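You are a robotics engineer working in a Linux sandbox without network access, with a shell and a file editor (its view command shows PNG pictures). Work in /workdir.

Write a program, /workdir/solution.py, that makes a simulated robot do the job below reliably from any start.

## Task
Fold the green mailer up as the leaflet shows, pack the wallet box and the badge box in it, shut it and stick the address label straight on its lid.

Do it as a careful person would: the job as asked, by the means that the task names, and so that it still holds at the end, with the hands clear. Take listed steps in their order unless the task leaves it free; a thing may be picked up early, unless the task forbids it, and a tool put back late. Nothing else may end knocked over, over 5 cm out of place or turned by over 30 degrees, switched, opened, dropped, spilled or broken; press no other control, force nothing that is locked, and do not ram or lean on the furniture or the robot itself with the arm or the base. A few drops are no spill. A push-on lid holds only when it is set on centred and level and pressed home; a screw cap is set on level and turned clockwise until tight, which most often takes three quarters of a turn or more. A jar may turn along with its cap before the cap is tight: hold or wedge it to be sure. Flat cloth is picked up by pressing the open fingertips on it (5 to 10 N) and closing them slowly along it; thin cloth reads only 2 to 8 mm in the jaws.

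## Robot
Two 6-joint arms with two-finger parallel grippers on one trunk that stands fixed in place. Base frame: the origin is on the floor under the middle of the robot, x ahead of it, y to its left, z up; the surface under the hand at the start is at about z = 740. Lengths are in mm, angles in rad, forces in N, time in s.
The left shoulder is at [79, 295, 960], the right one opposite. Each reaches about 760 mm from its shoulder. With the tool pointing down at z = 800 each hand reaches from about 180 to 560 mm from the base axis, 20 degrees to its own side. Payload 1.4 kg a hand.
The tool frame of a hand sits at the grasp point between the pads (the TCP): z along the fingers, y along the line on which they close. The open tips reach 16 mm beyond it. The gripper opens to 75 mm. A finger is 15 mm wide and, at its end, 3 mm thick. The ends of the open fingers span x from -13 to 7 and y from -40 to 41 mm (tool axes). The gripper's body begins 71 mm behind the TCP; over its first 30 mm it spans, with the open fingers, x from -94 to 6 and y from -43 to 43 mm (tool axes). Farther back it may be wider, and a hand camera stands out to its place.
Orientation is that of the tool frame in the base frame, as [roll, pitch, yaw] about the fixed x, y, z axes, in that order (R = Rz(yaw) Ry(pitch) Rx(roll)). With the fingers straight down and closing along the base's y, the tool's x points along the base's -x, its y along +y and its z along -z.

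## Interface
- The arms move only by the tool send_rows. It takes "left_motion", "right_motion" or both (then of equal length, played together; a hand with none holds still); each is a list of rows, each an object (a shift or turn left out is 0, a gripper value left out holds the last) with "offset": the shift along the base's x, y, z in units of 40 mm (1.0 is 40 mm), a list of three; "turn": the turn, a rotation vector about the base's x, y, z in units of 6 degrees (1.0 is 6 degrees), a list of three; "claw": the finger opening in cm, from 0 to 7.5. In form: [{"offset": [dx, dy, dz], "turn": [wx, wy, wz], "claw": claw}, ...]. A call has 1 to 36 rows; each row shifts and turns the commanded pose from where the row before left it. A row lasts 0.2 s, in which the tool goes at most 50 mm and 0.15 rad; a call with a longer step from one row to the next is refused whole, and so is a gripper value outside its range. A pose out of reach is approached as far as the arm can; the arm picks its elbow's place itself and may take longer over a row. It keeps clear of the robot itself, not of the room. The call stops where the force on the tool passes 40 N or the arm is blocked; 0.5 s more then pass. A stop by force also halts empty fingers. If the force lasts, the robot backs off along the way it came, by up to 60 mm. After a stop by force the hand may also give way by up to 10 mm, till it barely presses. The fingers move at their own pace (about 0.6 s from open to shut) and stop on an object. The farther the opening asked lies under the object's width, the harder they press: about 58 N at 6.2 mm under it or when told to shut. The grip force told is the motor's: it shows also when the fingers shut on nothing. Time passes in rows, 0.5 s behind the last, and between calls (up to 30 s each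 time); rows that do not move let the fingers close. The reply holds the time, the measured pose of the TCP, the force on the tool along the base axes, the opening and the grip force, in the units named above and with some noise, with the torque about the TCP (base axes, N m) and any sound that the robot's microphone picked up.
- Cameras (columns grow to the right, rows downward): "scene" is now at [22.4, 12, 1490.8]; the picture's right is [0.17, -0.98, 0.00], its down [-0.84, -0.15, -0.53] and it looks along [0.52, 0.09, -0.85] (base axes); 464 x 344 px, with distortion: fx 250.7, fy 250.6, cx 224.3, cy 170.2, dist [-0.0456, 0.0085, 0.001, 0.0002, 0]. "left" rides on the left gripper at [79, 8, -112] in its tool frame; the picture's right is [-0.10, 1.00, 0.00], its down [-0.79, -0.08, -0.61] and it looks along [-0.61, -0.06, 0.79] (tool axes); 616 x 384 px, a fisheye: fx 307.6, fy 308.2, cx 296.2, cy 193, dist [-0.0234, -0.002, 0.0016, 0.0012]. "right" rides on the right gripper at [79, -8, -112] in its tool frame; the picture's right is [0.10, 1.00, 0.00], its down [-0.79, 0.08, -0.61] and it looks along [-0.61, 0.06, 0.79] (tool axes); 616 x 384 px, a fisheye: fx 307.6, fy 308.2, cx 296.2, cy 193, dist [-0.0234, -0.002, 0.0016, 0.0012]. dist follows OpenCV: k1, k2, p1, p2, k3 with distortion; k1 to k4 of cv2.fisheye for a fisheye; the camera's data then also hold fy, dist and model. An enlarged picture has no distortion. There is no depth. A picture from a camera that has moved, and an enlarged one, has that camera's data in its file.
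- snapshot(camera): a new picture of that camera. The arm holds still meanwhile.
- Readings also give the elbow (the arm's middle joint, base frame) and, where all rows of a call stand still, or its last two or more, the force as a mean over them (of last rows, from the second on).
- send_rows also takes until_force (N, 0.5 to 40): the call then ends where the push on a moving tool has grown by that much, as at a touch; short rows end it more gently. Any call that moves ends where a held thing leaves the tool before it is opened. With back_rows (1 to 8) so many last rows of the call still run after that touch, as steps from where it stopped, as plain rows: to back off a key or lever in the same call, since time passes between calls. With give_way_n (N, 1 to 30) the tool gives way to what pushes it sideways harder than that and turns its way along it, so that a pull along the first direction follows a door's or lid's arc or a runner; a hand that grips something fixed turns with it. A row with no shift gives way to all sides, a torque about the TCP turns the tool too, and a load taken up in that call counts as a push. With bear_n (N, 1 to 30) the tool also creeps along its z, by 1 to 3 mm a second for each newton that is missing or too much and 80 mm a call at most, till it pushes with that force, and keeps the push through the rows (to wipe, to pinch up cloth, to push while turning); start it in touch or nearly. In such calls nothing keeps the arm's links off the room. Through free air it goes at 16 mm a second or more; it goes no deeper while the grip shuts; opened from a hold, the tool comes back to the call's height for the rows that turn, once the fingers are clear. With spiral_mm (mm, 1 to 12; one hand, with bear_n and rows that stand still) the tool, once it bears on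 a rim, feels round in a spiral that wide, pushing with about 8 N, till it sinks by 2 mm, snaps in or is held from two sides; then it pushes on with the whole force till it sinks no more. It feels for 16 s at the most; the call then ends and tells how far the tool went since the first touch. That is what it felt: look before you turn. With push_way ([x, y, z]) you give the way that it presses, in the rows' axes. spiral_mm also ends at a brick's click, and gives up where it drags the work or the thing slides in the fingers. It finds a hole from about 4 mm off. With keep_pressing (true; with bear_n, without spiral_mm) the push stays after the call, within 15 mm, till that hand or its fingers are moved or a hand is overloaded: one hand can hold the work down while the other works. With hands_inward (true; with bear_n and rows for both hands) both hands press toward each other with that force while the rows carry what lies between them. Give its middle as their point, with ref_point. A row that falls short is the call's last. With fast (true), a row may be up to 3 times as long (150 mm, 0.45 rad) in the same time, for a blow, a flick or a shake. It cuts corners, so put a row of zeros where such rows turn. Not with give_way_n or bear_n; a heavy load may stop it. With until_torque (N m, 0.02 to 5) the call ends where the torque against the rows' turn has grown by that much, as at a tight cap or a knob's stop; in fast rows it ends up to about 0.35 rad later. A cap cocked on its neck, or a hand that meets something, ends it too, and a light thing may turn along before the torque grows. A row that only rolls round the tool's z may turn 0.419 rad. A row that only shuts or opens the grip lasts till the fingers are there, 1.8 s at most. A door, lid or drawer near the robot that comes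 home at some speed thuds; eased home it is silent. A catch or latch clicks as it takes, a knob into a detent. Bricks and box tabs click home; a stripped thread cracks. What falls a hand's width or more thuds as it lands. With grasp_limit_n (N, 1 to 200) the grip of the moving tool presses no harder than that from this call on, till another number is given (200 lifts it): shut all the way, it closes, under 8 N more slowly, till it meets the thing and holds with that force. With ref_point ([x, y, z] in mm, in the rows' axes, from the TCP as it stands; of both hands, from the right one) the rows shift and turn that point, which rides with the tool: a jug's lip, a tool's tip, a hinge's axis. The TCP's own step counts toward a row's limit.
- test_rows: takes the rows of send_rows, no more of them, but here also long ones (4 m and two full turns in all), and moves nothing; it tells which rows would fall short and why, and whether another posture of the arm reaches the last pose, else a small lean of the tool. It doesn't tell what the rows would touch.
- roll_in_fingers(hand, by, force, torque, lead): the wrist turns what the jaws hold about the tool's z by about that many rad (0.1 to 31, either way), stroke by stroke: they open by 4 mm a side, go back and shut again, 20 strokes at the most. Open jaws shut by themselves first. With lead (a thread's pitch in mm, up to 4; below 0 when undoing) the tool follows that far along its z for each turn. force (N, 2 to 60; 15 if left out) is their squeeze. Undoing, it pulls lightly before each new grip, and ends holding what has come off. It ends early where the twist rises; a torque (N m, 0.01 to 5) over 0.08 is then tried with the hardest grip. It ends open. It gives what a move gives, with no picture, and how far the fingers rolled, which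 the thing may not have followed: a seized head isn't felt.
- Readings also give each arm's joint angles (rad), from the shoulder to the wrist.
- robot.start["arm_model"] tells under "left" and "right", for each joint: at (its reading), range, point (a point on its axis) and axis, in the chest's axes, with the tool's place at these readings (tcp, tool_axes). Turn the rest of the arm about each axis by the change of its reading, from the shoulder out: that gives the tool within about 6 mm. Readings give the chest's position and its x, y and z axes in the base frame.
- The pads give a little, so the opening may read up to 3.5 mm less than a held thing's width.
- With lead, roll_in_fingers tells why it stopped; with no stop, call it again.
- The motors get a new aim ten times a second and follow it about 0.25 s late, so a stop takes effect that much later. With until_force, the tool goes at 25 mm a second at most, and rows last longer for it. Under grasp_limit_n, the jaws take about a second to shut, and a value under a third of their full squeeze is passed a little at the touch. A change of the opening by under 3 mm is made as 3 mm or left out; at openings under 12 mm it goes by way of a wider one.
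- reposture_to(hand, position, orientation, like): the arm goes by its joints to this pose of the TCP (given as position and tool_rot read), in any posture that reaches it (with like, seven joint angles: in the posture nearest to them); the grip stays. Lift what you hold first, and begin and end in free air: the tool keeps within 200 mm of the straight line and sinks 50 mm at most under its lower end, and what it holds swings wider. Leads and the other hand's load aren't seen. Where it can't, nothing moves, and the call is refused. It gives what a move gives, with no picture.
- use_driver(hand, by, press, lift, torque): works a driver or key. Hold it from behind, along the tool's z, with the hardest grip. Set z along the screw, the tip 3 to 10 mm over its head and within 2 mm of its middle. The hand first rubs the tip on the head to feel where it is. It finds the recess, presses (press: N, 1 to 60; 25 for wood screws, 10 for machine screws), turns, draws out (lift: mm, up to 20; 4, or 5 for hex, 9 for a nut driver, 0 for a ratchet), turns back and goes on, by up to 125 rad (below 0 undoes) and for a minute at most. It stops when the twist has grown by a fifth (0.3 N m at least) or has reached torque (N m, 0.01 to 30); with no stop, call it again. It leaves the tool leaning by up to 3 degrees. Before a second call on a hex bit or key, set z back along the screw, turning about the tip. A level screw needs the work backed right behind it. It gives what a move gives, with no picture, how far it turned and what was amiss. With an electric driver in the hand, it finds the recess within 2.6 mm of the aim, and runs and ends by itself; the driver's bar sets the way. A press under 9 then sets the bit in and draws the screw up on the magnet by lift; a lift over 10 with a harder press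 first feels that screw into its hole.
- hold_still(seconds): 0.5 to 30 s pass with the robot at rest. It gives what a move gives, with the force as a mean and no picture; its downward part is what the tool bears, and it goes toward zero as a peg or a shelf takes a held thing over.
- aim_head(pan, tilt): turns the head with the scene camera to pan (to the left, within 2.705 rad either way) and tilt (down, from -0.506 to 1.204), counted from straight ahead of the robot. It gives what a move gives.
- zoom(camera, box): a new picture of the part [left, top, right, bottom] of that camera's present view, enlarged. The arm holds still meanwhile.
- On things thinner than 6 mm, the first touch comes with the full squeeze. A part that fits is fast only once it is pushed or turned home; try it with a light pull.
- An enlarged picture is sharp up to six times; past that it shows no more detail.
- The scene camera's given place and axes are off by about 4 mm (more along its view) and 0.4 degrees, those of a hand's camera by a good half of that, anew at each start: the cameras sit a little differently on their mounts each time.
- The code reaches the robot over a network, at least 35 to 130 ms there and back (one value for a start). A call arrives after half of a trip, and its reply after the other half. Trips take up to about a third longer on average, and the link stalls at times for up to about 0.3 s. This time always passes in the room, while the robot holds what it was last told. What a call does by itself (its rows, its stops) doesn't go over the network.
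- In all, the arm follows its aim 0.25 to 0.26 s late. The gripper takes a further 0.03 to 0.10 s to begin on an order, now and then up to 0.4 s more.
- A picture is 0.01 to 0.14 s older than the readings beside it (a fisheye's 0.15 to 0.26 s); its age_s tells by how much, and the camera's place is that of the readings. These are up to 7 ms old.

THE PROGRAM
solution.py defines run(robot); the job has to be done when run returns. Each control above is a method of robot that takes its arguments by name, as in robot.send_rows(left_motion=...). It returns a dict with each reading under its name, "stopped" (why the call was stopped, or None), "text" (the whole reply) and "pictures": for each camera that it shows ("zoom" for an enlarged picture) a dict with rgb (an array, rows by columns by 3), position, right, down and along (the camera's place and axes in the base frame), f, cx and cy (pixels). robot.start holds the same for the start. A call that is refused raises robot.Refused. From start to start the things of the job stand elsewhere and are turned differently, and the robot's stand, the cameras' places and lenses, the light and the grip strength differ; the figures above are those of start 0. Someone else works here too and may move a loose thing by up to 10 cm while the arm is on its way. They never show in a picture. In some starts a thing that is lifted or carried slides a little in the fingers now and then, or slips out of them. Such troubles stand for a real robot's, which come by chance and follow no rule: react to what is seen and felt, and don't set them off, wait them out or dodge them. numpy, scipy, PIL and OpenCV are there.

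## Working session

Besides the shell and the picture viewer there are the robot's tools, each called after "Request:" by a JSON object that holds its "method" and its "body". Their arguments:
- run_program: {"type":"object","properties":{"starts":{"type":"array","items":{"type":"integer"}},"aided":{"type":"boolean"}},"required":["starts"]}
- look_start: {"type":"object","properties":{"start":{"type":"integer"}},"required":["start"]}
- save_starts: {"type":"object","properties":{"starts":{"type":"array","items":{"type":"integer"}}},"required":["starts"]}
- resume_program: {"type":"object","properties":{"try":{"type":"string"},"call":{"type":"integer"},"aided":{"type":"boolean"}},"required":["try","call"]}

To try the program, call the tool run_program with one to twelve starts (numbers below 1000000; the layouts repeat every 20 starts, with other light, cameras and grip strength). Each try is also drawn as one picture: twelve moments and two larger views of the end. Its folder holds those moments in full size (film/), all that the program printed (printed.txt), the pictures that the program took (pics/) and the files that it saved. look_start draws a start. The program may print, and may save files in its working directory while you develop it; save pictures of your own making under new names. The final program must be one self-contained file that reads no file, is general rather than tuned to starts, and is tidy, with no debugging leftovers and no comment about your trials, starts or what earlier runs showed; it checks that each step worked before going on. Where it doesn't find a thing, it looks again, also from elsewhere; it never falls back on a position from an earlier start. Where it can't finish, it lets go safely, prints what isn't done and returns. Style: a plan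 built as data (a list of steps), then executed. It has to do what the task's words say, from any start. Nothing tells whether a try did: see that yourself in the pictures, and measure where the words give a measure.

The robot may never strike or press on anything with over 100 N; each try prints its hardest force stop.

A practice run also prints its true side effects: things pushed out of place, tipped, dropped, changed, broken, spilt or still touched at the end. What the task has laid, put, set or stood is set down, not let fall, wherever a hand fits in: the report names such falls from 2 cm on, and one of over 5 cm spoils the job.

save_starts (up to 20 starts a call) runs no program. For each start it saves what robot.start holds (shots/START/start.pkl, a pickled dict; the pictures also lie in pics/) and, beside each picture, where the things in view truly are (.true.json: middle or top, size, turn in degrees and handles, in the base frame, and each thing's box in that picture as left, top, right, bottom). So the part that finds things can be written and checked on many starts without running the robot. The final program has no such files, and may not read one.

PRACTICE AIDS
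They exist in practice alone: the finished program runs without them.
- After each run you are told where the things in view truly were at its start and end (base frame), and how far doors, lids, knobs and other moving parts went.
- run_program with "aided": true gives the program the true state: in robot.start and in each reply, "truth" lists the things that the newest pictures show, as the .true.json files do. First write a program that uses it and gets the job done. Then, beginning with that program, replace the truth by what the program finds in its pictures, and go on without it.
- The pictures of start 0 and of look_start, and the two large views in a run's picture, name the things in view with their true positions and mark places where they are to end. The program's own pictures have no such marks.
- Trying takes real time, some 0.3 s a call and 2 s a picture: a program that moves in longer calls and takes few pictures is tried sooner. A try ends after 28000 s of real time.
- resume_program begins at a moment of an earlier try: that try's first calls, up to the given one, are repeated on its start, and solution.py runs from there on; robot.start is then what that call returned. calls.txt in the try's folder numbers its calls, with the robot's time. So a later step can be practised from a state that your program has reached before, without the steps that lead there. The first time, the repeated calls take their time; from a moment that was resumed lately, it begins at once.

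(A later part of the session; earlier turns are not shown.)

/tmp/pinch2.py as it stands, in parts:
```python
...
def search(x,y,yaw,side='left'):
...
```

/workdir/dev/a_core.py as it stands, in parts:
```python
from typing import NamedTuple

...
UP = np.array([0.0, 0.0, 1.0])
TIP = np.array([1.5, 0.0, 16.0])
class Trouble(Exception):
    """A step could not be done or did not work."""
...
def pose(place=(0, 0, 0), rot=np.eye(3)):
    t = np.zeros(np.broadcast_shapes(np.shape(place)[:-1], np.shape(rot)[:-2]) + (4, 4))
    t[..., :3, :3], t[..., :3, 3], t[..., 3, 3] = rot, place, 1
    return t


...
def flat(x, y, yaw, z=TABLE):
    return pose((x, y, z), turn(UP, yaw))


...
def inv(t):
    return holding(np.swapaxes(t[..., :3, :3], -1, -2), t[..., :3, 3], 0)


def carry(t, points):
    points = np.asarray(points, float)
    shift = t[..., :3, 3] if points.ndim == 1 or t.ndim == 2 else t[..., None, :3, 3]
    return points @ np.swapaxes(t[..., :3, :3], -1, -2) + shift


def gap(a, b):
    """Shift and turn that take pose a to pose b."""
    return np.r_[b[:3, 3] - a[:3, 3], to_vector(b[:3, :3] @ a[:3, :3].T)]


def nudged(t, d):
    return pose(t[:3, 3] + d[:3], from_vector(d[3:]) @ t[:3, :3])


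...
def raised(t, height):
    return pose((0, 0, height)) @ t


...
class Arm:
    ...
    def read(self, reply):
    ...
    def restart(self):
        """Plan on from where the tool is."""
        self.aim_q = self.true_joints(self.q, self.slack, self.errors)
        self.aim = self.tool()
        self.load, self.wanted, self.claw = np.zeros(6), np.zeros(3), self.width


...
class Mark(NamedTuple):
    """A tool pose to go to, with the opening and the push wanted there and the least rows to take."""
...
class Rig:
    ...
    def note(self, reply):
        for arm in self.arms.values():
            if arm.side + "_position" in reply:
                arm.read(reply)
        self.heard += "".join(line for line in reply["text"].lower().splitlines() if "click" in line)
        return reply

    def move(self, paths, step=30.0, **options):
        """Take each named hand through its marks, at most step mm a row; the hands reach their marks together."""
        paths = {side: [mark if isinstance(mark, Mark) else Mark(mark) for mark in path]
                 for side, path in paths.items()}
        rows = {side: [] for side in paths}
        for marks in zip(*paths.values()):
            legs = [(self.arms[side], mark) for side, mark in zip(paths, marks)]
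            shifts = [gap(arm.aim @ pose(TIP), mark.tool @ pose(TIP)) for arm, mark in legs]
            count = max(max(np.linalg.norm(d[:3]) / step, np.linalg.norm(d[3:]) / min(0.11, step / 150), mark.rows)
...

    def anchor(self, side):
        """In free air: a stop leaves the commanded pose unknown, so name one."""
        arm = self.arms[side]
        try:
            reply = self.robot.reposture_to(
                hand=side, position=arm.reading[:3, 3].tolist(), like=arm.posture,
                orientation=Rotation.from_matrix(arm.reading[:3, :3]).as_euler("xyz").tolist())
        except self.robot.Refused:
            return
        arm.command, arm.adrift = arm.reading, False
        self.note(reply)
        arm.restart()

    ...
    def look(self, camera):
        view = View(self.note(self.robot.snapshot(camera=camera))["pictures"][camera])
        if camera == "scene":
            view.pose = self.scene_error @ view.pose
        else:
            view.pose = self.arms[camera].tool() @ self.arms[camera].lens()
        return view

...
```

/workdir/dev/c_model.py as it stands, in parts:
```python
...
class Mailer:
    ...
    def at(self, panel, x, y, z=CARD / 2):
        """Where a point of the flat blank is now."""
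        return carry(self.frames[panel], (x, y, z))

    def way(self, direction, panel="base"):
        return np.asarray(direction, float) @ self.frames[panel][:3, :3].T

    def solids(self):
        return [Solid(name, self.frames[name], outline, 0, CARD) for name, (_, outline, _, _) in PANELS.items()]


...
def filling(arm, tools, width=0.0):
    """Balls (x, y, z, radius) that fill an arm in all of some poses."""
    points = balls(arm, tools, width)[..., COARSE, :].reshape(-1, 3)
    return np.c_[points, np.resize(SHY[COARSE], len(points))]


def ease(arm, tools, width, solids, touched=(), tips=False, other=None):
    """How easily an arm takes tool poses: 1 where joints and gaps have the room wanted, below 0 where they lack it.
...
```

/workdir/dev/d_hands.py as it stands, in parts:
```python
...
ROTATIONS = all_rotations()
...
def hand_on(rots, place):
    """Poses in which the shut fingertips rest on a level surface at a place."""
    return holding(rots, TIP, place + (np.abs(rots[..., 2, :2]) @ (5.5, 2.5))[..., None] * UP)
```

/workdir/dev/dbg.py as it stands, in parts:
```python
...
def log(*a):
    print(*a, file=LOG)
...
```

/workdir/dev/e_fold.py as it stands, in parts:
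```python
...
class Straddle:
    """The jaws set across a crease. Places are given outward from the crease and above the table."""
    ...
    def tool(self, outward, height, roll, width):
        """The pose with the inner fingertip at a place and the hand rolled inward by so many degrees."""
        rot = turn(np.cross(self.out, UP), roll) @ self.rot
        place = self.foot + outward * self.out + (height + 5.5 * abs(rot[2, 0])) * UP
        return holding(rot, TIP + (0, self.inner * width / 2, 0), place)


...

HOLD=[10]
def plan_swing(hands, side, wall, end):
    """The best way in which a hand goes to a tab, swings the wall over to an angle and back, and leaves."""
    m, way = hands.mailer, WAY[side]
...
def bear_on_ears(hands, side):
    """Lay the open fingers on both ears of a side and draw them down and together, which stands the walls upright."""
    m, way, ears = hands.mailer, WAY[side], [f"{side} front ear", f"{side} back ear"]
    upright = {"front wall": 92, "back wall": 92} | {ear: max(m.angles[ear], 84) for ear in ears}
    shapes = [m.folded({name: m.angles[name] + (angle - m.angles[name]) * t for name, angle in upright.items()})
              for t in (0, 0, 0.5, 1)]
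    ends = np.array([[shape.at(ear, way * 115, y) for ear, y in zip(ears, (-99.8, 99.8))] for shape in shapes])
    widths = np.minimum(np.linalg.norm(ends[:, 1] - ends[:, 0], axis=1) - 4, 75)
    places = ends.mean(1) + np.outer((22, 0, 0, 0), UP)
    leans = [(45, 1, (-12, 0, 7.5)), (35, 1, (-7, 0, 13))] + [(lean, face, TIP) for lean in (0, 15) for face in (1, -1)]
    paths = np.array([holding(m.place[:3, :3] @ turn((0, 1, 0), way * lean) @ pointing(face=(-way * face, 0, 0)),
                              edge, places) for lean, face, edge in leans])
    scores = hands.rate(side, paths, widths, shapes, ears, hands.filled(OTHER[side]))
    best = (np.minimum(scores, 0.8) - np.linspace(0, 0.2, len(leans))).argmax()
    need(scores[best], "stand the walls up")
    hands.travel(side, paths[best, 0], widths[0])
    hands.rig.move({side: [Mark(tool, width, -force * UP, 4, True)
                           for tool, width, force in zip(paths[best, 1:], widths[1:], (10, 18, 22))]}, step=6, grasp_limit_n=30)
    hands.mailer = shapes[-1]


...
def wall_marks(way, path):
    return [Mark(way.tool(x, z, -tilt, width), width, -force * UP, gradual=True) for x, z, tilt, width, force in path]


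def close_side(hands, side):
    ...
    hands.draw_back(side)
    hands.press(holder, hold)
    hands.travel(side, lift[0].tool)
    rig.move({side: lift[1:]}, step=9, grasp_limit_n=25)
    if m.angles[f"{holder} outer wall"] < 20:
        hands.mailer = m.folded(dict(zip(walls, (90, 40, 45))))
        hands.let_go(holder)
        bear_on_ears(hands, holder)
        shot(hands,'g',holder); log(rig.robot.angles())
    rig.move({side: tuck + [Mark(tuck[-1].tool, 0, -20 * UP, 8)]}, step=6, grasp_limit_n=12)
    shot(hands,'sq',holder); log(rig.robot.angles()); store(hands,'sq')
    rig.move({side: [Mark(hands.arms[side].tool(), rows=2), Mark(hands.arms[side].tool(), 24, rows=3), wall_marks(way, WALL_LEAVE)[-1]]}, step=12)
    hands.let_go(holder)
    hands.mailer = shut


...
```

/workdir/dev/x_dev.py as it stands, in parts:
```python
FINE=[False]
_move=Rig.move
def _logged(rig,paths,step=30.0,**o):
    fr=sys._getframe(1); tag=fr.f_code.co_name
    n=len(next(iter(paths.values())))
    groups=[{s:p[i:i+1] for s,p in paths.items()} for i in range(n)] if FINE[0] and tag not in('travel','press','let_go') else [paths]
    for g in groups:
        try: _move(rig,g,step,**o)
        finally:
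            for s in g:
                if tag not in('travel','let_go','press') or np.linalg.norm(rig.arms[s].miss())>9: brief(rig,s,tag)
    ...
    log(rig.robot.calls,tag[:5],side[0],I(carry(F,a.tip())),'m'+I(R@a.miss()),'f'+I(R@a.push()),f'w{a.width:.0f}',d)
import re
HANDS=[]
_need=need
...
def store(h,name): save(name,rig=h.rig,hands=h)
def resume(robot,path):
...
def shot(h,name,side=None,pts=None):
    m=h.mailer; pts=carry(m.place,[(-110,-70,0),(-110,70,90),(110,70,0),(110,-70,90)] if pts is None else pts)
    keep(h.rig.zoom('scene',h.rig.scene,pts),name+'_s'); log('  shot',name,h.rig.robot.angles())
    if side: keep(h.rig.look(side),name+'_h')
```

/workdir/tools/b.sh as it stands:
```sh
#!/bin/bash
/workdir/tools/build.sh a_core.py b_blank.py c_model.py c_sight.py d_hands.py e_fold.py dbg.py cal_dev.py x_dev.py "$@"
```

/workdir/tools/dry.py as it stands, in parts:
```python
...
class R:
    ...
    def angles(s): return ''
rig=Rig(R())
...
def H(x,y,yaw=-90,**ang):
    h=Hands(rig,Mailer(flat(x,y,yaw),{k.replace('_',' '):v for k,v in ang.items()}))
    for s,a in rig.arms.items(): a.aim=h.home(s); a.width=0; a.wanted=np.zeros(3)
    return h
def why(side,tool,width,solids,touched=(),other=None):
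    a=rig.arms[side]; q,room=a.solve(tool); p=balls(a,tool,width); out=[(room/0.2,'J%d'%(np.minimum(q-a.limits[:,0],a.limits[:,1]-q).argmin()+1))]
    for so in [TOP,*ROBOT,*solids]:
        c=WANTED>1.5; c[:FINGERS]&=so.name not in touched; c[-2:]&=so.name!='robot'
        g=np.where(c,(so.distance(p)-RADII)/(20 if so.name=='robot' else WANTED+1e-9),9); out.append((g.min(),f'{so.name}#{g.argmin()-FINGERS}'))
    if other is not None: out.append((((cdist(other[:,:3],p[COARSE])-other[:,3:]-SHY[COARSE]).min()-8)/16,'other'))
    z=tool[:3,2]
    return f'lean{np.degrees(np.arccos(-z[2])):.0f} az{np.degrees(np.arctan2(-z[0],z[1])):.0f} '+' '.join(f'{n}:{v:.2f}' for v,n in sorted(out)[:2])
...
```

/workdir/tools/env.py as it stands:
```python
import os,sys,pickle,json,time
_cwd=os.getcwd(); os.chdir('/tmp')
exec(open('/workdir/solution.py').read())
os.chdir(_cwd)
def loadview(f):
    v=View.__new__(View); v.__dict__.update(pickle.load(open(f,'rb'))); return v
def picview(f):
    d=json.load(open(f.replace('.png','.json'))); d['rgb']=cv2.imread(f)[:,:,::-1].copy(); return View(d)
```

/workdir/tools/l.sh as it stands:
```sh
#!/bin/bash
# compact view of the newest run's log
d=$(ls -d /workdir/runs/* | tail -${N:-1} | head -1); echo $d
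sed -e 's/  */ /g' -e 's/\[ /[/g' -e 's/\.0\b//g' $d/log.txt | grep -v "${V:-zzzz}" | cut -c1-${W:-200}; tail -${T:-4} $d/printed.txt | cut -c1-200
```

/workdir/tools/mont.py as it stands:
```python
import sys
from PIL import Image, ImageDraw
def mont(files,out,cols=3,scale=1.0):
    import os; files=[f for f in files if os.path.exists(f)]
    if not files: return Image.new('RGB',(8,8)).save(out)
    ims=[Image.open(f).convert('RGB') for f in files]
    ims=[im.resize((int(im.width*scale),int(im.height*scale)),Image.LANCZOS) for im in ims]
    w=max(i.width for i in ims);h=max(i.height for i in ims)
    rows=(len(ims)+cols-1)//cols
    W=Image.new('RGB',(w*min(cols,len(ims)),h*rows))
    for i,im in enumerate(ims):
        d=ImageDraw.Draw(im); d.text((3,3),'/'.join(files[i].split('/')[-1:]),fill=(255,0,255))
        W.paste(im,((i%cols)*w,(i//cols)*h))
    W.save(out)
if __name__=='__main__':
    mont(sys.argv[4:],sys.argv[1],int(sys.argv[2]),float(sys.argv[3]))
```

Request:
{"method": "resume_program", "body": {"try": "055_start14", "call": 257, "aided": true}}

```text
start 14: the program ran to its end; ended at 795 s after 25 calls; force stops 0; side effects: order box left side is still touched; order box left inner is still touched; order box right dust is still touched; picture: runs/056_start14/film.png
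truly, at the start (base frame, mm): green mailer middle [406.0, 57.0, 741.0], turned -88.0 degrees; wallet box middle [450.0, 349.0, 749.0], turned -94.0 degrees; green mailer inside top [410.0, 58.0, 743.0], turned -88.0 degrees; badge box middle [563.0, 351.0, 748.0], turned -160.0 degrees; address label middle [511.0, -311.0, 815.0], turned -75.0 degrees; green mailer right front ear middle [331.0, -48.0, 741.0], turned to -0.0 degrees (shut 90.0, open 0.0); green mailer front wall middle [326.0, 54.0, 741.0], turned to 0.0 degrees (shut 90.0, open 0.0); green mailer right outer wall middle [410.0, -56.0, 741.0], turned to -0.0 degrees (shut 90.0, open 0.0); green mailer right wall top middle [412.0, -88.0, 741.0], turned to -0.0 degrees (shut 90.0, open 0.0); green mailer right inner wall middle [413.0, -120.0, 741.0], turned to -0.0 degrees (shut 90.0, open 0.0); green mailer right back ear middle [490.0, -42.0, 741.0], turned to 0.0 degrees (shut 90.0, open 0.0); green mailer left front ear middle [323.0, 157.0, 741.0], turned to -0.0 degrees (shut 90.0, open 0.0); green mailer back wall middle [487.0, 60.0, 741.0], turned to -0.0 degrees (shut 90.0, open 0.0); green mailer left outer wall middle [402.0, 170.0, 741.0], turned to -0.0 degrees (shut 90.0, open 0.0); green mailer left wall top middle [401.0, 203.0, 741.0], turned to -0.0 degrees (shut 90.0, open 0.0); green mailer right lid wing middle [570.0, -30.0, 741.0], turned to 0.0 degrees (shut 90.0, open 0.0)
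truly, at the end (base frame, mm): green mailer middle [399.0, 8.0, 742.0], turned -92.0 degrees; wallet box middle [450.0, 349.0, 749.0], turned -94.0 degrees; green mailer inside top [403.0, 8.0, 743.0], turned -92.0 degrees; badge box middle [563.0, 351.0, 748.0], turned -160.0 degrees; address label middle [511.0, -311.0, 815.0], turned -75.0 degrees; green mailer left front ear middle [370.0, 89.0, 772.0], turned to 89.9 degrees (shut 90.0, open 0.0); green mailer left outer wall middle [403.0, 91.0, 771.0], turned to 90.3 degrees (shut 90.0, open 0.0); green mailer left inner wall middle [402.0, 85.0, 775.0], turned to 117.7 degrees (shut 90.0, open 0.0); green mailer left wall top middle [402.0, 88.0, 802.0], turned to 61.9 degrees (shut 90.0, open 0.0); green mailer right lid wing middle [450.0, -88.0, 851.0], turned to -2.6 degrees (shut 90.0, open 0.0); green mailer right back ear middle [427.0, -83.0, 770.0], turned to 63.8 degrees (shut 90.0, open 0.0); green mailer left back ear middle [432.0, 86.0, 770.0], turned to 89.8 degrees (shut 90.0, open 0.0); green mailer right front ear middle [360.0, -81.0, 772.0], turned to 61.8 degrees (shut 90.0, open 0.0); green mailer right outer wall middle [394.0, -105.0, 742.0], turned to 0.9 degrees (shut 90.0, open 0.0); green mailer front wall middle [344.0, 10.0, 770.0], turned to 82.9 degrees (shut 90.0, open 0.0); green mailer right wall top middle [393.0, -138.0, 742.0], turned to 0.7 degrees (shut 90.0, open 0.0)
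truly, parts that move: green mailer right front ear turns from 90 (shut) to 0 (open) degrees: -0 at the start, -0 to 79.6 on the way, 61.8 at the end; green mailer front wall turns from 90 (shut) to 0 (open) degrees: 0 at the start, 0 to 88.2 on the way, 82.9 at the end; green mailer right outer wall turns from 90 (shut) to 0 (open) degrees: -0 at the start, -0 to 7 on the way, 0.9 at the end; green mailer right wall top turns from 90 (shut) to 0 (open) degrees: -0 at the start, -0.5 to 0.7 on the way, 0.7 at the end; green mailer right inner wall turns from 90 (shut) to 0 (open) degrees: -0 at the start, -0 to 0.5 on the way, 0.5 at the end; green mailer right back ear turns from 90 (shut) to 0 (open) degrees: 0 at the start, 0 to 90.2 on the way, 63.8 at the end; green mailer left front ear turns from 90 (shut) to 0 (open) degrees: -0 at the start, -0 to 107.6 on the way, 89.9 at the end; green mailer back wall turns from 90 (shut) to 0 (open) degrees: -0 at the start, -0 to 68.2 on the way, 68.2 at the end
```

```bash
cd /workdir && tools/l.sh
```

```text
/workdir/runs/056_start14
wound [-0.1 5. 3.1 7.5 -0.3 -1.9]
258 run l -77,-25,11 m-1,-3,-2 f0,0,0 w9 FW=87 LBE=89 LFE=89 LIW=111 LOW=90 LWT=68 M=[413,5,741]-92 RBE=88 RFE=77 RWT=-0 t0
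259 run l -72,-32,34 m-7,4,4 f0,-1,3 w20 LIW=102 LOW=89 LWT=59 M=[413,5,743]-92 RBE=90 RFE=79 ROW=1 t1
260 run r 76,-4,48 m0,-3,-3 f0,1,-15 w24 LOW=88 RBE=88 RFE=77
BW~90.6
261 run l -75,-32,35 m-3,4,2 f0,0,1 w9 LIW=116 LOW=90 LWT=62 M=[413,5,744]-92 RBE=87 RFE=76 ROW=2 t2
262 run l -76,-32,31 m-2,4,-7 f1,2,-12 w8 FW=88 M=[413,5,741]-92 RBE=84 RFE=74 ROW=0 t0
263 run l -77,-33,30 m-2,5,-17 f1,5,-24 w8 
BW~90.6 FW=88.2 LBE=89.9 LFE=89.9 LIW=116.8 LOW=90.4 LWT=62.9 RBE=84.4 RFE=74 ROW=0.9 RWT=-0.5 M=[413, 5, 741] -92 t0
265 run l -72,-30,36 m-7,2,2 f0,0,2 w20 FW=87 LIW=108 LOW=89 LWT=56 M=[409,7,747]-89 RBE=80 RFE=72 ROW=3 t4
266 run r 80,-4,51 m-4,-3,-4 f1,1,-10 w29 FW=84 LIW=107 M=[409,7,746]-89 RBE=79 RFE=71 t3
BW~89.1
267 run l -76,-31,36 m-3,3,2 f0,0,2 w10 LIW=118 LOW=90 LWT=61 M=[410,7,746]-89 RBE=77 RFE=70
268 run l -79,-30,27 m0,2,-3 f1,2,-10 w9 FW=85 LIW=117 LWT=62 M=[409,8,741]-89 RBE=71 RFE=65 ROW=0 t0
269 run l -79,-31,26 m1,3,-13 f1,4,-21 w9 M=[409,7,741]-89
BW~90.1 FW=85.9 LBE=89.8 LFE=89.8 LIW=117 LOW=90.3 LWT=62.7 RBE=71.6 RFE=65.1 ROW=0.9 RWT=-0.5 M=[409, 7, 741] -89 t0
271 run l -73,-34,33 m-5,6,5 f0,-1,3 w20 FW=84 LIW=109 LOW=89 LWT=57 M=[408,9,750]-89 RBE=69 RFE=64 ROW=5 t6
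272 run r 85,-3,52 m-9,-3,-3 f0,1,-7 w35 FW=82 M=[409,10,750]-89 RBE=68 RFE=63
BW~89.1
273 run l -79,-32,33 m0,4,4 f0,-1,2 w12 LIW=117 LOW=90 LWT=60 M=[409,11,750]-89 RBE=66 RFE=62
274 run l -82,-32,18 m4,4,6 f1,0,-5 w9 FW=84 LIW=115 LWT=64 M=[409,11,741]-89 RBE=58 RFE=55 ROW=0 t0
275 run l -83,-32,17 m5,4,-5 f1,2,-16 w9 
BW~91.1 FW=84.9 LBE=89.8 LFE=89.9 LIW=115.5 LOW=90.4 LWT=64.3 RBE=58.3 RFE=55.4 ROW=0.9 M=[409, 11, 741] -89 t0
277 run l -80,-35,31 m1,7,7 f0,-1,3 w20 FW=85 LIW=110 LOW=89 LWT=57 M=[409,15,752]-89 RBE=55 RFE=56 ROW=7 t7
278 run r 86,-2,65 m-10,-4,4 f0,0,0 w35 FW=84 M=[407,14,753]-90 RBE=63 RFE=61 ROW=3 RWT=0 t6
BW~86.1
279 run l -77,-35,33 m-1,7,4 f0,0,2 w9 FW=82 LIW=118 LOW=90 LWT=61 M=[404,6,758]-91 t7
280 run l -79,-40,13 m0,12,10 f0,0,-3 w9 M=[399,8,742]-92 RLW=-2 ROW=0 t0
281 run l -79,-41,12 m1,13,0 f0,2,-14 w9 LIW=117
BW~88.5 FW=82.9 LBE=89.8 LFE=89.9 LIW=117.8 LOW=90.4 LWT=61.9 RBE=63.8 RFE=61.8 RLW=-2.6 ROW=0.9 RWT=0.7 M=[399, 8, 742] -92 t0
```

```bash
cd /workdir && cat > /tmp/d1.py <<'EOF'
h=H(413,5,-92,front_wall=87,back_wall=90,left_front_ear=90,left_back_ear=90,right_front_ear=77,right_back_ear=77,left_outer_wall=90,left_wall_top=68,left_inner_wall=110)
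m=h.mailer
touched=('left outer wall','left wall top','left inner wall','left front ear','left back ear','table')
print((inv(m.place)@Straddle(m,'left outer wall',0,-20,-1).tool(0,30,0,10))[:3,:3].round(2).T)
res=[]
for st_,z in ((-20,40),(-10,35),(-28,45),(0,30)):
  for lean in (-30,-40,-50,-60):
   for yp in (20,35):
        w=Straddle(m,'left outer wall',st_,lean,-1); t=w.tool(-8.5,z,0,10)
        s=ease(rig.arms['left'],t[None],10,h.solids(),touched,True)[0]
        if s<0.3: continue
        tools=hand_on(ROTATIONS,m.at('base',-79,yp,64))
        sc=ease(rig.arms['right'],tools,0,h.solids(),touched,True,filling(rig.arms['left'],t,10))
        res.append((round(float(min(s,sc.max())),2),st_,z,yp,lean,round(float(s),2),why('right',tools[sc.argmax()],0,h.solids(),touched,filling(rig.arms['left'],t,10))))
for r in sorted(res)[::-1][:10]: print(r)
EOF
python3 tools/dry.py "$(cat /tmp/d1.py)"
```

```text
[[ 0.  -0.9 -0.3]
 [-1.   0.   0. ]
 [-0.   0.3 -0.9]]
(0.45, -28, 45, 35, -50, 0.45, 'lean80 az-54 other:0.46 J4:0.59')
(0.34, -28, 45, 20, -50, 0.45, 'lean80 az-42 other:0.34 lid#6:0.46')
(0.32, -20, 40, 20, -40, 1.26, 'lean80 az-42 front wall#11:0.32 lid#8:0.43')
(0.32, -20, 40, 20, -50, 0.47, 'lean80 az-42 front wall#11:0.32 lid#8:0.43')
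(0.32, -28, 45, 20, -30, 1.5, 'lean80 az-42 front wall#11:0.32 lid#8:0.43')
(0.32, -28, 45, 20, -40, 1.21, 'lean80 az-42 front wall#11:0.32 lid#8:0.43')
(0.23, -10, 35, 20, -50, 0.63, 'lean80 az-42 other:0.23 front wall#11:0.32')
(0.23, -28, 45, 35, -40, 1.21, 'lean80 az-54 other:0.23 J4:0.59')
(0.22, -20, 40, 35, -50, 0.47, 'lean80 az-54 other:0.22 J4:0.59')
(0.13, -20, 40, 20, -30, 1.5, 'lean80 az-42 other:0.13 front wall#11:0.32')
```

```bash
cd /workdir && python3 - <<'EOF'
p='dev/e_fold.py'; s=open(p).read()
s=s.replace('''        shot(hands,'g',holder); log(rig.robot.angles())
''','''        HOOK(hands,way)
''')
s=s.replace("HOLD=[10]\n","HOLD=[10]\ndef HOOK(*a): pass\n")
open(p,'w').write(s)
EOF
cat > dev/e25.py <<'EOF'
def bw(h):
    t=h.rig.robot.truth; m=t['green mailer']; F=inv(flat(*m['centre'][:2],m['yaw'],740))
    c=carry(F,t['right lid wing']['centre']); return f"BW~{np.degrees(np.arctan2(c[2]-1.5,c[1]-51.5))+.8:.1f}"
def HOOK(h,way):
    rig=h.rig; h.way=way; store(h,'pause'); log(bw(h)); FINE[0]=True
    rig.move({'left':wall_marks(way,[(-25,71,38,38,2),(-12,69,45,22,3),(-7,66,45,16,6),(-7,64,45,16,12),(-7,63,45,16,20),(-7,63,45,16,28)])},step=5,grasp_limit_n=20)
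    shot(h,'top','right'); log(bw(h),rig.robot.angles())
    R=h.arms['right']; g=R.tool()
    rig.move({'left':wall_marks(way,[(-7,66,45,16,1)])},step=5)
    rig.move({'right':[Mark(raised(g,5),R.width+14,-5*UP,rows=5)]},grasp_limit_n=30); log(bw(h))
    rig.move({'left':wall_marks(way,[(-7,64,45,16,12),(-7,63,45,16,20),(-7,63,45,16,28)])},step=5)
    shot(h,'top2','right'); log(bw(h),rig.robot.angles())
    raise SystemExit
def run(robot):
    h=resume(robot,'050_start14/li0')
    try: close_side(h,'left')
    except SystemExit: pass
EOF
tools/b.sh e25.py
```

```text
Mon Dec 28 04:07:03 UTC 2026
```

Request:
{"method": "resume_program", "body": {"try": "050_start14", "call": 230, "aided": true}}

```text
start 14: the program crashed; ended at 748 s after 14 calls; force stops 0; side effects: order box left inner is still touched; order box right front ear is still touched; picture: runs/057_start14/film.png
truly, at the start (base frame, mm): green mailer middle [406.0, 57.0, 741.0], turned -88.0 degrees; wallet box middle [450.0, 349.0, 749.0], turned -94.0 degrees; green mailer inside top [410.0, 58.0, 743.0], turned -88.0 degrees; badge box middle [563.0, 351.0, 748.0], turned -160.0 degrees; address label middle [511.0, -311.0, 815.0], turned -75.0 degrees; green mailer right front ear middle [331.0, -48.0, 741.0], turned to -0.0 degrees (shut 90.0, open 0.0); green mailer front wall middle [326.0, 54.0, 741.0], turned to 0.0 degrees (shut 90.0, open 0.0); green mailer right outer wall middle [410.0, -56.0, 741.0], turned to -0.0 degrees (shut 90.0, open 0.0); green mailer right wall top middle [412.0, -88.0, 741.0], turned to -0.0 degrees (shut 90.0, open 0.0); green mailer right inner wall middle [413.0, -120.0, 741.0], turned to -0.0 degrees (shut 90.0, open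 0.0); green mailer right back ear middle [490.0, -42.0, 741.0], turned to 0.0 degrees (shut 90.0, open 0.0); green mailer left front ear middle [323.0, 157.0, 741.0], turned to -0.0 degrees (shut 90.0, open 0.0); green mailer back wall middle [487.0, 60.0, 741.0], turned to -0.0 degrees (shut 90.0, open 0.0); green mailer left outer wall middle [402.0, 170.0, 741.0], turned to -0.0 degrees (shut 90.0, open 0.0); green mailer left wall top middle [401.0, 203.0, 741.0], turned to -0.0 degrees (shut 90.0, open 0.0); green mailer right lid wing middle [570.0, -30.0, 741.0], turned to 0.0 degrees (shut 90.0, open 0.0)
truly, at the end (base frame, mm): green mailer middle [418.0, -35.0, 742.0], turned -91.0 degrees; wallet box middle [450.0, 349.0, 749.0], turned -94.0 degrees; green mailer inside top [422.0, -35.0, 743.0], turned -91.0 degrees; badge box middle [563.0, 351.0, 748.0], turned -160.0 degrees; address label middle [511.0, -311.0, 815.0], turned -75.0 degrees; green mailer left wall top middle [420.0, 82.0, 793.0], turned to 46.0 degrees (shut 90.0, open 0.0); green mailer left inner wall middle [420.0, 66.0, 821.0], turned to 21.2 degrees (shut 90.0, open 0.0); green mailer left outer wall middle [420.0, 66.0, 766.0], turned to 54.6 degrees (shut 90.0, open 0.0); green mailer left front ear middle [388.0, 48.0, 771.0], turned to 83.4 degrees (shut 90.0, open 0.0); green mailer right front ear middle [385.0, -119.0, 771.0], turned to 76.8 degrees (shut 90.0, open 0.0); green mailer right back ear middle [451.0, -119.0, 773.0], turned to 79.6 degrees (shut 90.0, open 0.0); green mailer front wall middle [364.0, -34.0, 771.0], turned to 85.5 degrees (shut 90.0, open 0.0); green mailer left back ear middle [454.0, 49.0, 773.0], turned to 79.7 degrees (shut 90.0, open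 0.0); green mailer back wall middle [475.0, -36.0, 771.0], turned to 80.1 degrees (shut 90.0, open 0.0); green mailer lid middle [489.0, -36.0, 849.0], turned to -1.2 degrees (shut 90.0, open 0.0); green mailer right lid wing middle [488.0, -129.0, 849.0], turned to 0.0 degrees (shut 90.0, open 0.0)
truly, parts that move: green mailer right front ear turns from 90 (shut) to 0 (open) degrees: -0 at the start, -0 to 76.9 on the way, 76.8 at the end; green mailer front wall turns from 90 (shut) to 0 (open) degrees: 0 at the start, 0 to 85.5 on the way, 85.5 at the end; green mailer right outer wall turns from 90 (shut) to 0 (open) degrees: -0 at the start, -0 to 0.1 on the way, 0.1 at the end; green mailer right wall top turns from 90 (shut) to 0 (open) degrees: -0 at the start, -0.5 to -0 on the way, -0.5 at the end; green mailer right inner wall turns from 90 (shut) to 0 (open) degrees: -0 at the start, -0 to 0.5 on the way, 0.5 at the end; green mailer right back ear turns from 90 (shut) to 0 (open) degrees: 0 at the start, 0 to 88.5 on the way, 79.6 at the end; green mailer left front ear turns from 90 (shut) to 0 (open) degrees: -0 at the start, -0 to 101.9 on the way, 83.4 at the end; green mailer back wall turns from 90 (shut) to 0 (open) degrees: -0 at the start, -0 to 80.5 on the way, 80.1 at the end
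Traceback (most recent call last):
  File "solution.py", line 1500, in run
    try: close_side(h,'left')
         ~~~~~~~~~~^^^^^^^^^^
  File "solution.py", line 1301, in close_side
    HOOK(hands,way)
    ~~~~^^^^^^^^^^^
  File "solution.py", line 1490, in HOOK
    rig.move({'left':wall_marks(way,[(-25,71,38,38,2),(-12,69,45,22,3),(-7,66,45,16,6),(-7,64,45,16,12),(-7,63,45,16,20),(-7,63,45,16,28)])},step=5,grasp_limit_n=20)
    ~~~~~~~~^^^^^^^^^^^^^^^^^^^^^^^^^^^^^^^^^^^^^^^^^^^^^^^^^^^^^^^^^^^^^^^^^^^^^^^^^^^^^^^^^^^^^^^^^^^^^^^^^^^^^^^^^^^^^^^^^^^^^^^^^^^^^^^^^^^^^^^^^^^^^^^^^^^^^^^^^
  File "solution.py", line 1431, in _logged
    try: _move(rig,g,step,**o)
         ~~~~~^^^^^^^^^^^^^^^^
  File "solution.py", line 385, in move
    raise Trouble("a move was cut short: " + str(reply["stopped"] or "out of reach"))
sol.Trouble: a move was cut short: stopped in row 1 (left hand): the arm was blocked; the commanded pose is now the measured one
```

```bash
cd /workdir && tools/l.sh; cd runs/057*; python3 ../../tools/mont.py /tmp/m.png 2 1.2 top_s.png top_h.png
```

```text
/workdir/runs/057_start14
 need close the left side 0.9 cpu 5.2
234 close l -72,-7,59 m6,-3,-1 f1,0,-3 w57 BW=68 FW=76 LBE=98 LFE=101 LIW=39 LOW=92 LWT=38 M=[415,6,741]-92 RBE=79 RFE=76 RWT=-0 t0
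 need stand the walls up 0.47 cpu 5.5
238 bear_ r 77,-5,45 m-9,5,7 f-6,3,-23 w26 LBE=89 LFE=89 LIW=38 LLW=-3 LOW=90 LWT=45 M=[414,4,741]-92 RBE=86
saved pause at call 238
BW~91.4
239 HOOK l -72,-12,60 m-1,2,2 f1,0,-1 w38 LIW=34 RBE=87
240 HOOK l -77,-12,61 m-1,2,3 f0,0,-1 w23 LOW=89
241 HOOK l -80,-11,62 m-2,1,1 f-1,0,-5 w16 LIW=33 LWT=46
242 HOOK l -80,-14,59 m-2,4,1 f0,0,-11 w16 LIW=31 LWT=49 RBE=88
243 HOOK l -84,-17,50 m2,7,10 f-2,-2,-15 w16 LFE=88 LLW=-2 LOW=85 LWT=86
 ! 244 ['stopped in row 1 (left hand): the arm was blocked; the commanded pose is now the measured one']
244 HOOK l -79,-10,60 m0,0,0 f0,0,0 w15 BW=80 FW=85 L=-1 LBE=80 LFE=83 LIW=21 LOW=54 LWT=45 M=[418,-35,741]-91 RBE=79
         ~~~~~^^^^^^^^^^^^^^^^
  File "solution.py", line 385, in move
    raise Trouble("a move was cut short: " + str(reply["stopped"] or "out of reach"))
sol.Trouble: a move was cut short: stopped in row 1 (left hand): the arm was blocked; the commanded pose is now the measured one
```

```bash
cd /workdir && cat > dev/e25.py <<'EOF'
def bw(h):
    t=h.rig.robot.truth; m=t['green mailer']; F=inv(flat(*m['centre'][:2],m['yaw'],740))
    c=carry(F,t['right lid wing']['centre']); return f"BW~{np.degrees(np.arctan2(c[2]-1.5,c[1]-51.5))+.8:.1f}"
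def wm(way,path): return [Mark(way.tool(x,z,-t,w),w,-f*UP-i*way.out,3,True) for x,z,t,w,f,i in path]
def run(robot):
    h=resume(robot,'057_start14/pause'); rig=h.rig; way=h.way; way.__class__=Straddle; FINE[0]=True
    rig.move({'left':wm(way,[(-17,69,38,24,4,2),(-16,63,35,21,7,3),(-15,59,30,19,9,4),(-14.5,55,25,17,10,4),(-13,47,12,15,10,4),(-9.5,38,0,11,11,3),(-8.5,30,0,9,13,2),(-8.5,25,0,0,15,2)])},step=5,grasp_limit_n=25)
    shot(h,'top','right'); log(bw(h),rig.robot.angles())
    L=h.arms['left']
    rig.move({'left':[Mark(L.tool(),rows=2),Mark(L.tool(),24,rows=3)]},step=5)
EOF
tools/b.sh e25.py
```

```text
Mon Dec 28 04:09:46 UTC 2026
```

Request:
{"method": "resume_program", "body": {"try": "057_start14", "call": 238, "aided": true}}

```text
start 14: the program crashed; ended at 747 s after 4 calls; force stops 0; side effects: order box left side is still touched; order box left inner is still touched; order box right back ear is still touched; picture: runs/058_start14/film.png
truly, at the start (base frame, mm): green mailer middle [406.0, 57.0, 741.0], turned -88.0 degrees; wallet box middle [450.0, 349.0, 749.0], turned -94.0 degrees; green mailer inside top [410.0, 58.0, 743.0], turned -88.0 degrees; badge box middle [563.0, 351.0, 748.0], turned -160.0 degrees; address label middle [511.0, -311.0, 815.0], turned -75.0 degrees; green mailer right front ear middle [331.0, -48.0, 741.0], turned to -0.0 degrees (shut 90.0, open 0.0); green mailer front wall middle [326.0, 54.0, 741.0], turned to 0.0 degrees (shut 90.0, open 0.0); green mailer right outer wall middle [410.0, -56.0, 741.0], turned to -0.0 degrees (shut 90.0, open 0.0); green mailer right wall top middle [412.0, -88.0, 741.0], turned to -0.0 degrees (shut 90.0, open 0.0); green mailer right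 inner wall middle [413.0, -120.0, 741.0], turned to -0.0 degrees (shut 90.0, open 0.0); green mailer right back ear middle [490.0, -42.0, 741.0], turned to 0.0 degrees (shut 90.0, open 0.0); green mailer left front ear middle [323.0, 157.0, 741.0], turned to -0.0 degrees (shut 90.0, open 0.0); green mailer back wall middle [487.0, 60.0, 741.0], turned to -0.0 degrees (shut 90.0, open 0.0); green mailer left outer wall middle [402.0, 170.0, 741.0], turned to -0.0 degrees (shut 90.0, open 0.0); green mailer left wall top middle [401.0, 203.0, 741.0], turned to -0.0 degrees (shut 90.0, open 0.0); green mailer right lid wing middle [570.0, -30.0, 741.0], turned to 0.0 degrees (shut 90.0, open 0.0)
truly, at the end (base frame, mm): green mailer middle [416.0, 0.0, 742.0], turned -92.0 degrees; wallet box middle [450.0, 349.0, 749.0], turned -94.0 degrees; green mailer inside top [420.0, 0.0, 743.0], turned -92.0 degrees; badge box middle [563.0, 351.0, 748.0], turned -160.0 degrees; address label middle [511.0, -311.0, 815.0], turned -75.0 degrees; green mailer left wall top middle [420.0, 83.0, 802.0], turned to 66.9 degrees (shut 90.0, open 0.0); green mailer left front ear middle [388.0, 82.0, 772.0], turned to 89.0 degrees (shut 90.0, open 0.0); green mailer left inner wall middle [419.0, 64.0, 780.0], turned to 81.6 degrees (shut 90.0, open 0.0); green mailer left outer wall middle [420.0, 85.0, 771.0], turned to 87.2 degrees (shut 90.0, open 0.0); green mailer right front ear middle [381.0, -84.0, 772.0], turned to 76.4 degrees (shut 90.0, open 0.0); green mailer right back ear middle [445.0, -85.0, 772.0], turned to 79.5 degrees (shut 90.0, open 0.0); green mailer left back ear middle [451.0, 79.0, 772.0], turned to 89.0 degrees (shut 90.0, open 0.0); green mailer right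 outer wall middle [412.0, -113.0, 742.0], turned to 0.3 degrees (shut 90.0, open 0.0); green mailer right lid wing middle [476.0, -96.0, 850.0], turned to 0.0 degrees (shut 90.0, open 0.0); green mailer right wall top middle [411.0, -146.0, 742.0], turned to -0.5 degrees (shut 90.0, open 0.0); green mailer left lid wing middle [484.0, 91.0, 850.0], turned to -2.6 degrees (shut 90.0, open 0.0)
truly, parts that move: green mailer right front ear turns from 90 (shut) to 0 (open) degrees: -0 at the start, -0 to 76.9 on the way, 76.4 at the end; green mailer front wall turns from 90 (shut) to 0 (open) degrees: 0 at the start, 0 to 77.7 on the way, 76.5 at the end; green mailer right outer wall turns from 90 (shut) to 0 (open) degrees: -0 at the start, -0 to 0.3 on the way, 0.3 at the end; green mailer right wall top turns from 90 (shut) to 0 (open) degrees: -0 at the start, -0.5 to -0 on the way, -0.5 at the end; green mailer right inner wall turns from 90 (shut) to 0 (open) degrees: -0 at the start, -0 to 0.5 on the way, 0.5 at the end; green mailer right back ear turns from 90 (shut) to 0 (open) degrees: 0 at the start, 0 to 88.5 on the way, 79.5 at the end; green mailer left front ear turns from 90 (shut) to 0 (open) degrees: -0 at the start, -0 to 101.9 on the way, 89 at the end; green mailer back wall turns from 90 (shut) to 0 (open) degrees: -0 at the start, -0 to 68.2 on the way, 68.2 at the end
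Traceback (most recent call last):
  File "solution.py", line 1491, in run
    rig.move({'left':wm(way,[(-17,69,38,24,4,2),(-16,63,35,21,7,3),(-15,59,30,19,9,4),(-14.5,55,25,17,10,4),(-13,47,12,15,10,4),(-9.5,38,0,11,11,3),(-8.5,30,0,9,13,2),(-8.5,25,0,0,15,2)])},step=5,grasp_limit_n=25)
    ~~~~~~~~^^^^^^^^^^^^^^^^^^^^^^^^^^^^^^^^^^^^^^^^^^^^^^^^^^^^^^^^^^^^^^^^^^^^^^^^^^^^^^^^^^^^^^^^^^^^^^^^^^^^^^^^^^^^^^^^^^^^^^^^^^^^^^^^^^^^^^^^^^^^^^^^^^^^^^^^^^^^^^^^^^^^^^^^^^^^^^^^^^^^^^^^^^^^^^^^^^^^^^^^^
  File "solution.py", line 1431, in _logged
    try: _move(rig,g,step,**o)
         ~~~~~^^^^^^^^^^^^^^^^
  File "solution.py", line 385, in move
    raise Trouble("a move was cut short: " + str(reply["stopped"] or "out of reach"))
sol.Trouble: a move was cut short: stopped in row 3 (left hand): the held thing left the tool; the commanded pose is now the measured one
```

```bash
cd /workdir && tools/l.sh
```

```text
/workdir/runs/058_start14
239 run l -71,-17,60 m-4,7,4 f1,0,-2 w29 LBE=89 LFE=89 LIW=39 LLW=-3 LOW=90 LWT=45 M=[414,4,741]-92 RBE=87 RFE=76 RWT=-0 t0
240 run l -74,-16,57 m-1,6,2 f2,1,-8 w21 LBE=90 LFE=90 LIW=44 LWT=54 RBE=88
241 run l -75,-16,56 m-2,6,1 f1,-1,-4 w18 LIW=49 LLW=-2 LWT=65
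 ! 242 ['stopped in row 3 (left hand): the held thing left the tool; the commanded pose is now the measured one']
242 run l -74,-17,52 m0,0,0 f0,0,0 w16 LBE=89 LFE=89 LIW=81 LOW=87 LWT=67 M=[416,0,742]-92 RBE=79
         ~~~~~^^^^^^^^^^^^^^^^
  File "solution.py", line 385, in move
    raise Trouble("a move was cut short: " + str(reply["stopped"] or "out of reach"))
sol.Trouble: a move was cut short: stopped in row 3 (left hand): the held thing left the tool; the commanded pose is now the measured one
```

```bash
cd /workdir && python3 - <<'EOF'
p='dev/a_core.py'; s=open(p).read()
a=s.index('    def move(self, paths'); b=s.index('    def anchor(')
s=s[:a]+'''    def move(self, paths, step=30.0, slips=0, **options):
        """Take each named hand through its marks, at most step mm a row; the hands reach their marks together.

        A call ends where something slides out of the jaws; so many slips are part of the move, which then goes on."""
        paths = {side: [mark if isinstance(mark, Mark) else Mark(mark) for mark in path]
                 for side, path in paths.items()}
        rows, heading_for = {side: [] for side in paths}, []
        for index, marks in enumerate(zip(*paths.values())):
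            legs = [(self.arms[side], mark) for side, mark in zip(paths, marks)]
            shifts = [gap(arm.aim @ pose(TIP), mark.tool @ pose(TIP)) for arm, mark in legs]
            count = max(max(np.linalg.norm(d[:3]) / step, np.linalg.norm(d[3:]) / min(0.11, step / 150), mark.rows)
                        for d, (_, mark) in zip(shifts, legs))
            shares = np.linspace(0, 1, int(np.ceil(count)) + 1)[1:]
            heading_for += [index] * len(shares)
            for d, (arm, mark) in zip(shifts, legs):
                tip, force, claw = arm.aim @ pose(TIP), arm.wanted, arm.claw
                arm.wanted = np.array(mark.force, float)
                for share in shares:
                    row = arm.row(nudged(tip, d * share) @ pose(-TIP), force + (arm.wanted - force) * share)
                    if mark.claw is not None:
                        arm.claw = claw + (mark.claw - claw) * (share if mark.gradual else 1)
                        row["claw"] = arm.claw / 10
                    rows[arm.side].append(row)
        for first in range(0, len(heading_for), 36):
            motions = {side + "_motion": rows[side][first:first + 36] for side in rows}
            reply = self.note(self.robot.send_rows(**motions, **options))
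            why = reply["stopped"] or ("out of reach" if "out of reach" in reply["text"] else None)
            if why:
                holds = {side: Mark(arm.aim, force=arm.wanted, rows=4) for side, arm in self.arms.items()}
                for side, arm in self.arms.items():
                    if reply["stopped"] or side in paths:
                        arm.command = arm.reading
                        arm.read(reply)
                        arm.restart()
                    arm.adrift = True
                slip = re.search(r"row (\\d+).*left the tool", why)
                if not (slip and slips):
                    raise Trouble("a move was cut short: " + why)
                rest = {side: path[heading_for[first + int(slip[1]) - 1]:] for side, path in paths.items()}
                count = len(next(iter(rest.values())))
                return self.move({side: [hold] * count for side, hold in holds.items()} | rest, step, slips - 1, **options)

'''+s[b:]
s=s.replace("from typing import NamedTuple","import re\nfrom typing import NamedTuple")
open(p,'w').write(s)
p='dev/x_dev.py'; s=open(p).read()
s=s.replace("def _logged(rig,paths,step=30.0,**o):\n","def _logged(rig,paths,step=30.0,slips=0,**o):\n    o['slips']=slips\n")
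open(p,'w').write(s)
p='dev/e_fold.py'; s=open(p).read()
s=s.replace("widths[1:], (10, 18, 22))]}","widths[1:], (8, 11, 13))]}")
open(p,'w').write(s)
EOF
cat > dev/e25.py <<'EOF'
def bw(h):
    t=h.rig.robot.truth; m=t['green mailer']; F=inv(flat(*m['centre'][:2],m['yaw'],740))
    c=carry(F,t['right lid wing']['centre']); return f"BW~{np.degrees(np.arctan2(c[2]-1.5,c[1]-51.5))+.8:.1f}"
def wm(way,path): return [Mark(way.tool(x,z,-t,w),w,-f*UP-i*way.out,3,True) for x,z,t,w,f,i in path]
def HOOK(h,way):
    rig=h.rig; h.way=way; store(h,'pause'); rig.look('right'); log(bw(h),rig.robot.angles()); FINE[0]=True
    rig.move({'left':wm(way,[(-17,69,38,24,4,2),(-16,63,35,21,7,3),(-15,59,30,19,9,4),(-14.5,55,25,17,10,4),(-13,47,12,15,10,4),(-9.5,38,0,11,11,3),(-8.5,30,0,9,13,2),(-8.5,25,0,0,15,2)])},step=5,slips=3,grasp_limit_n=25)
    shot(h,'top','right'); log(bw(h),rig.robot.angles())
    L=h.arms['left']
    rig.move({'left':[Mark(L.tool(),rows=2),Mark(L.tool(),24,rows=3)]},step=5)
    raise SystemExit
def run(robot):
    h=resume(robot,'050_start14/li0')
    try: close_side(h,'left')
    except SystemExit: pass
EOF
tools/b.sh e25.py
```

```text
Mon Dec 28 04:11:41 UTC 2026
```

Request:
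{"method": "resume_program", "body": {"try": "050_start14", "call": 230, "aided": true}}

```text
start 14: the program ran to its end; ended at 758 s after 22 calls; force stops 0; side effects: order box left inner is still touched; order box right front ear is still touched; order box right back ear is still touched; picture: runs/059_start14/film.png
truly, at the start (base frame, mm): green mailer middle [406.0, 57.0, 741.0], turned -88.0 degrees; wallet box middle [450.0, 349.0, 749.0], turned -94.0 degrees; green mailer inside top [410.0, 58.0, 743.0], turned -88.0 degrees; badge box middle [563.0, 351.0, 748.0], turned -160.0 degrees; address label middle [511.0, -311.0, 815.0], turned -75.0 degrees; green mailer right front ear middle [331.0, -48.0, 741.0], turned to -0.0 degrees (shut 90.0, open 0.0); green mailer front wall middle [326.0, 54.0, 741.0], turned to 0.0 degrees (shut 90.0, open 0.0); green mailer right outer wall middle [410.0, -56.0, 741.0], turned to -0.0 degrees (shut 90.0, open 0.0); green mailer right wall top middle [412.0, -88.0, 741.0], turned to -0.0 degrees (shut 90.0, open 0.0); green mailer right inner wall middle [413.0, -120.0, 741.0], turned to -0.0 degrees (shut 90.0, open 0.0); green mailer right back ear middle [490.0, -42.0, 741.0], turned to 0.0 degrees (shut 90.0, open 0.0); green mailer left front ear middle [323.0, 157.0, 741.0], turned to -0.0 degrees (shut 90.0, open 0.0); green mailer back wall middle [487.0, 60.0, 741.0], turned to -0.0 degrees (shut 90.0, open 0.0); green mailer left outer wall middle [402.0, 170.0, 741.0], turned to -0.0 degrees (shut 90.0, open 0.0); green mailer left wall top middle [401.0, 203.0, 741.0], turned to -0.0 degrees (shut 90.0, open 0.0); green mailer right lid wing middle [570.0, -30.0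, 741.0], turned to 0.0 degrees (shut 90.0, open 0.0)
truly, at the end (base frame, mm): green mailer middle [416.0, 4.0, 741.0], turned -91.0 degrees; wallet box middle [450.0, 349.0, 749.0], turned -94.0 degrees; green mailer inside top [420.0, 4.0, 743.0], turned -91.0 degrees; badge box middle [563.0, 351.0, 748.0], turned -160.0 degrees; address label middle [511.0, -311.0, 815.0], turned -75.0 degrees; green mailer left wall top middle [417.0, 83.0, 800.0], turned to 97.6 degrees (shut 90.0, open 0.0); green mailer left front ear middle [386.0, 84.0, 771.0], turned to 89.7 degrees (shut 90.0, open 0.0); green mailer left inner wall middle [417.0, 64.0, 776.0], turned to 46.9 degrees (shut 90.0, open 0.0); green mailer left outer wall middle [417.0, 87.0, 771.0], turned to 90.2 degrees (shut 90.0, open 0.0); green mailer right back ear middle [442.0, -77.0, 769.0], turned to 89.9 degrees (shut 90.0, open 0.0); green mailer right front ear middle [382.0, -80.0, 771.0], turned to 77.4 degrees (shut 90.0, open 0.0); green mailer left back ear middle [446.0, 83.0, 769.0], turned to 89.7 degrees (shut 90.0, open 0.0); green mailer right lid wing middle [463.0, -91.0, 851.0], turned to 0.0 degrees (shut 90.0, open 0.0); green mailer right outer wall middle [413.0, -109.0, 742.0], turned to 0.9 degrees (shut 90.0, open 0.0); green mailer front wall middle [362.0, 5.0, 771.0], turned to 86.2 degrees (shut 90.0, open 0.0); green mailer left lid wing middle [467.0, 96.0, 851.0], turned to 0.6 degrees (shut 90.0, open 0.0)
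truly, parts that move: green mailer right front ear turns from 90 (shut) to 0 (open) degrees: -0 at the start, -0 to 77.4 on the way, 77.4 at the end; green mailer front wall turns from 90 (shut) to 0 (open) degrees: 0 at the start, 0 to 86.2 on the way, 86.2 at the end; green mailer right outer wall turns from 90 (shut) to 0 (open) degrees: -0 at the start, -0 to 1.2 on the way, 0.9 at the end; green mailer right wall top turns from 90 (shut) to 0 (open) degrees: -0 at the start, -0.5 to -0 on the way, -0.5 at the end; green mailer right inner wall turns from 90 (shut) to 0 (open) degrees: -0 at the start, -0 to 0.5 on the way, 0.5 at the end; green mailer right back ear turns from 90 (shut) to 0 (open) degrees: 0 at the start, 0 to 89.9 on the way, 89.9 at the end; green mailer left front ear turns from 90 (shut) to 0 (open) degrees: -0 at the start, -0 to 101.5 on the way, 89.7 at the end; green mailer back wall turns from 90 (shut) to 0 (open) degrees: -0 at the start, -0 to 68.2 on the way, 68.2 at the end
```

```bash
cd /workdir && tools/l.sh
```

```text
/workdir/runs/059_start14
 need close the left side 0.9 cpu 5.3
234 close l -72,-7,58 m5,-3,0 f0,-1,-2 w57 BW=68 FW=76 LBE=98 LFE=101 LIW=40 LOW=92 LWT=40 M=[415,6,741]-92 RBE=79 RFE=76 RWT=-0 t0
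 need stand the walls up 0.47 cpu 5.5
238 bear_ r 75,-1,49 m-7,1,3 f-5,3,-15 w25 LBE=89 LFE=89 LIW=39 LLW=1 LOW=90 LWT=45 M=[414,5,741]-92 RBE=87
saved pause at call 238
BW~91.4 LBE=89.9 LFE=89.9 LIW=39.1 LLW=1 LOW=90.4 LWT=45.5 RBE=87.6 RFE=76.7 RWT=-0.5 M=[414, 5, 741] -92 t0
240 HOOK l -72,-13,61 m-3,3,3 f1,0,-2 w25 LBE=90 LFE=90 LIW=36 LLW=0 LWT=46
241 HOOK l -75,-12,57 m-1,2,2 f2,0,-6 w20 LIW=35 LWT=68 RFE=77
242 HOOK l -75,-16,51 m-2,6,5 f-1,-3,-1 w19 LIW=31 LWT=94 M=[414,4,741]-92 RBE=88 RFE=76
243 HOOK l -75,-17,49 m-1,7,5 f0,-2,-3 w16 LIW=43 LWT=99 M=[414,4,741]-91
 ! 244 ['stopped in row 7 (left hand): the held thing left the tool; the commanded pose is now the measured one']
245 move l -74,-16,44 m-3,6,4 f1,0,-7 w15 FW=86 LBE=89 LFE=89 LIW=59 M=[416,4,741]-91 ROW=1
245 move r 66,-1,49 m2,1,4 f-2,2,-12 w26 
245 HOOK l -74,-16,44 m-3,6,4 f1,0,-7 w15 
246 HOOK l -73,-16,42 m-6,6,-1 f1,2,-13 w15 RBE=89
247 HOOK l -74,-16,42 m-5,6,-9 f1,5,-21 w15 
248 HOOK l -74,-18,38 m0,8,-10 f2,6,-24 w15 RFE=77
 shot top FW=86.2 LBE=89.8 LFE=89.8 LIW=59.5 LLW=0.6 LOW=90.3 LWT=99.1 RBE=89.2 RFE=77 ROW=1.2 M=[416, 4, 741] -91 t0
BW~92.3 FW=86.2 LBE=89.8 LFE=89.8 LIW=59.5 LLW=0.6 LOW=90.3 LWT=99.1 RBE=89.3 RFE=77 ROW=1.2 M=[416, 4, 741] -91 t0
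251 HOOK l -73,-17,41 m-2,-1,-4 f0,0,0 w16 
252 HOOK l -71,-17,41 m-4,0,-4 f0,0,0 w24 LIW=46 LWT=97 ROW=0
```

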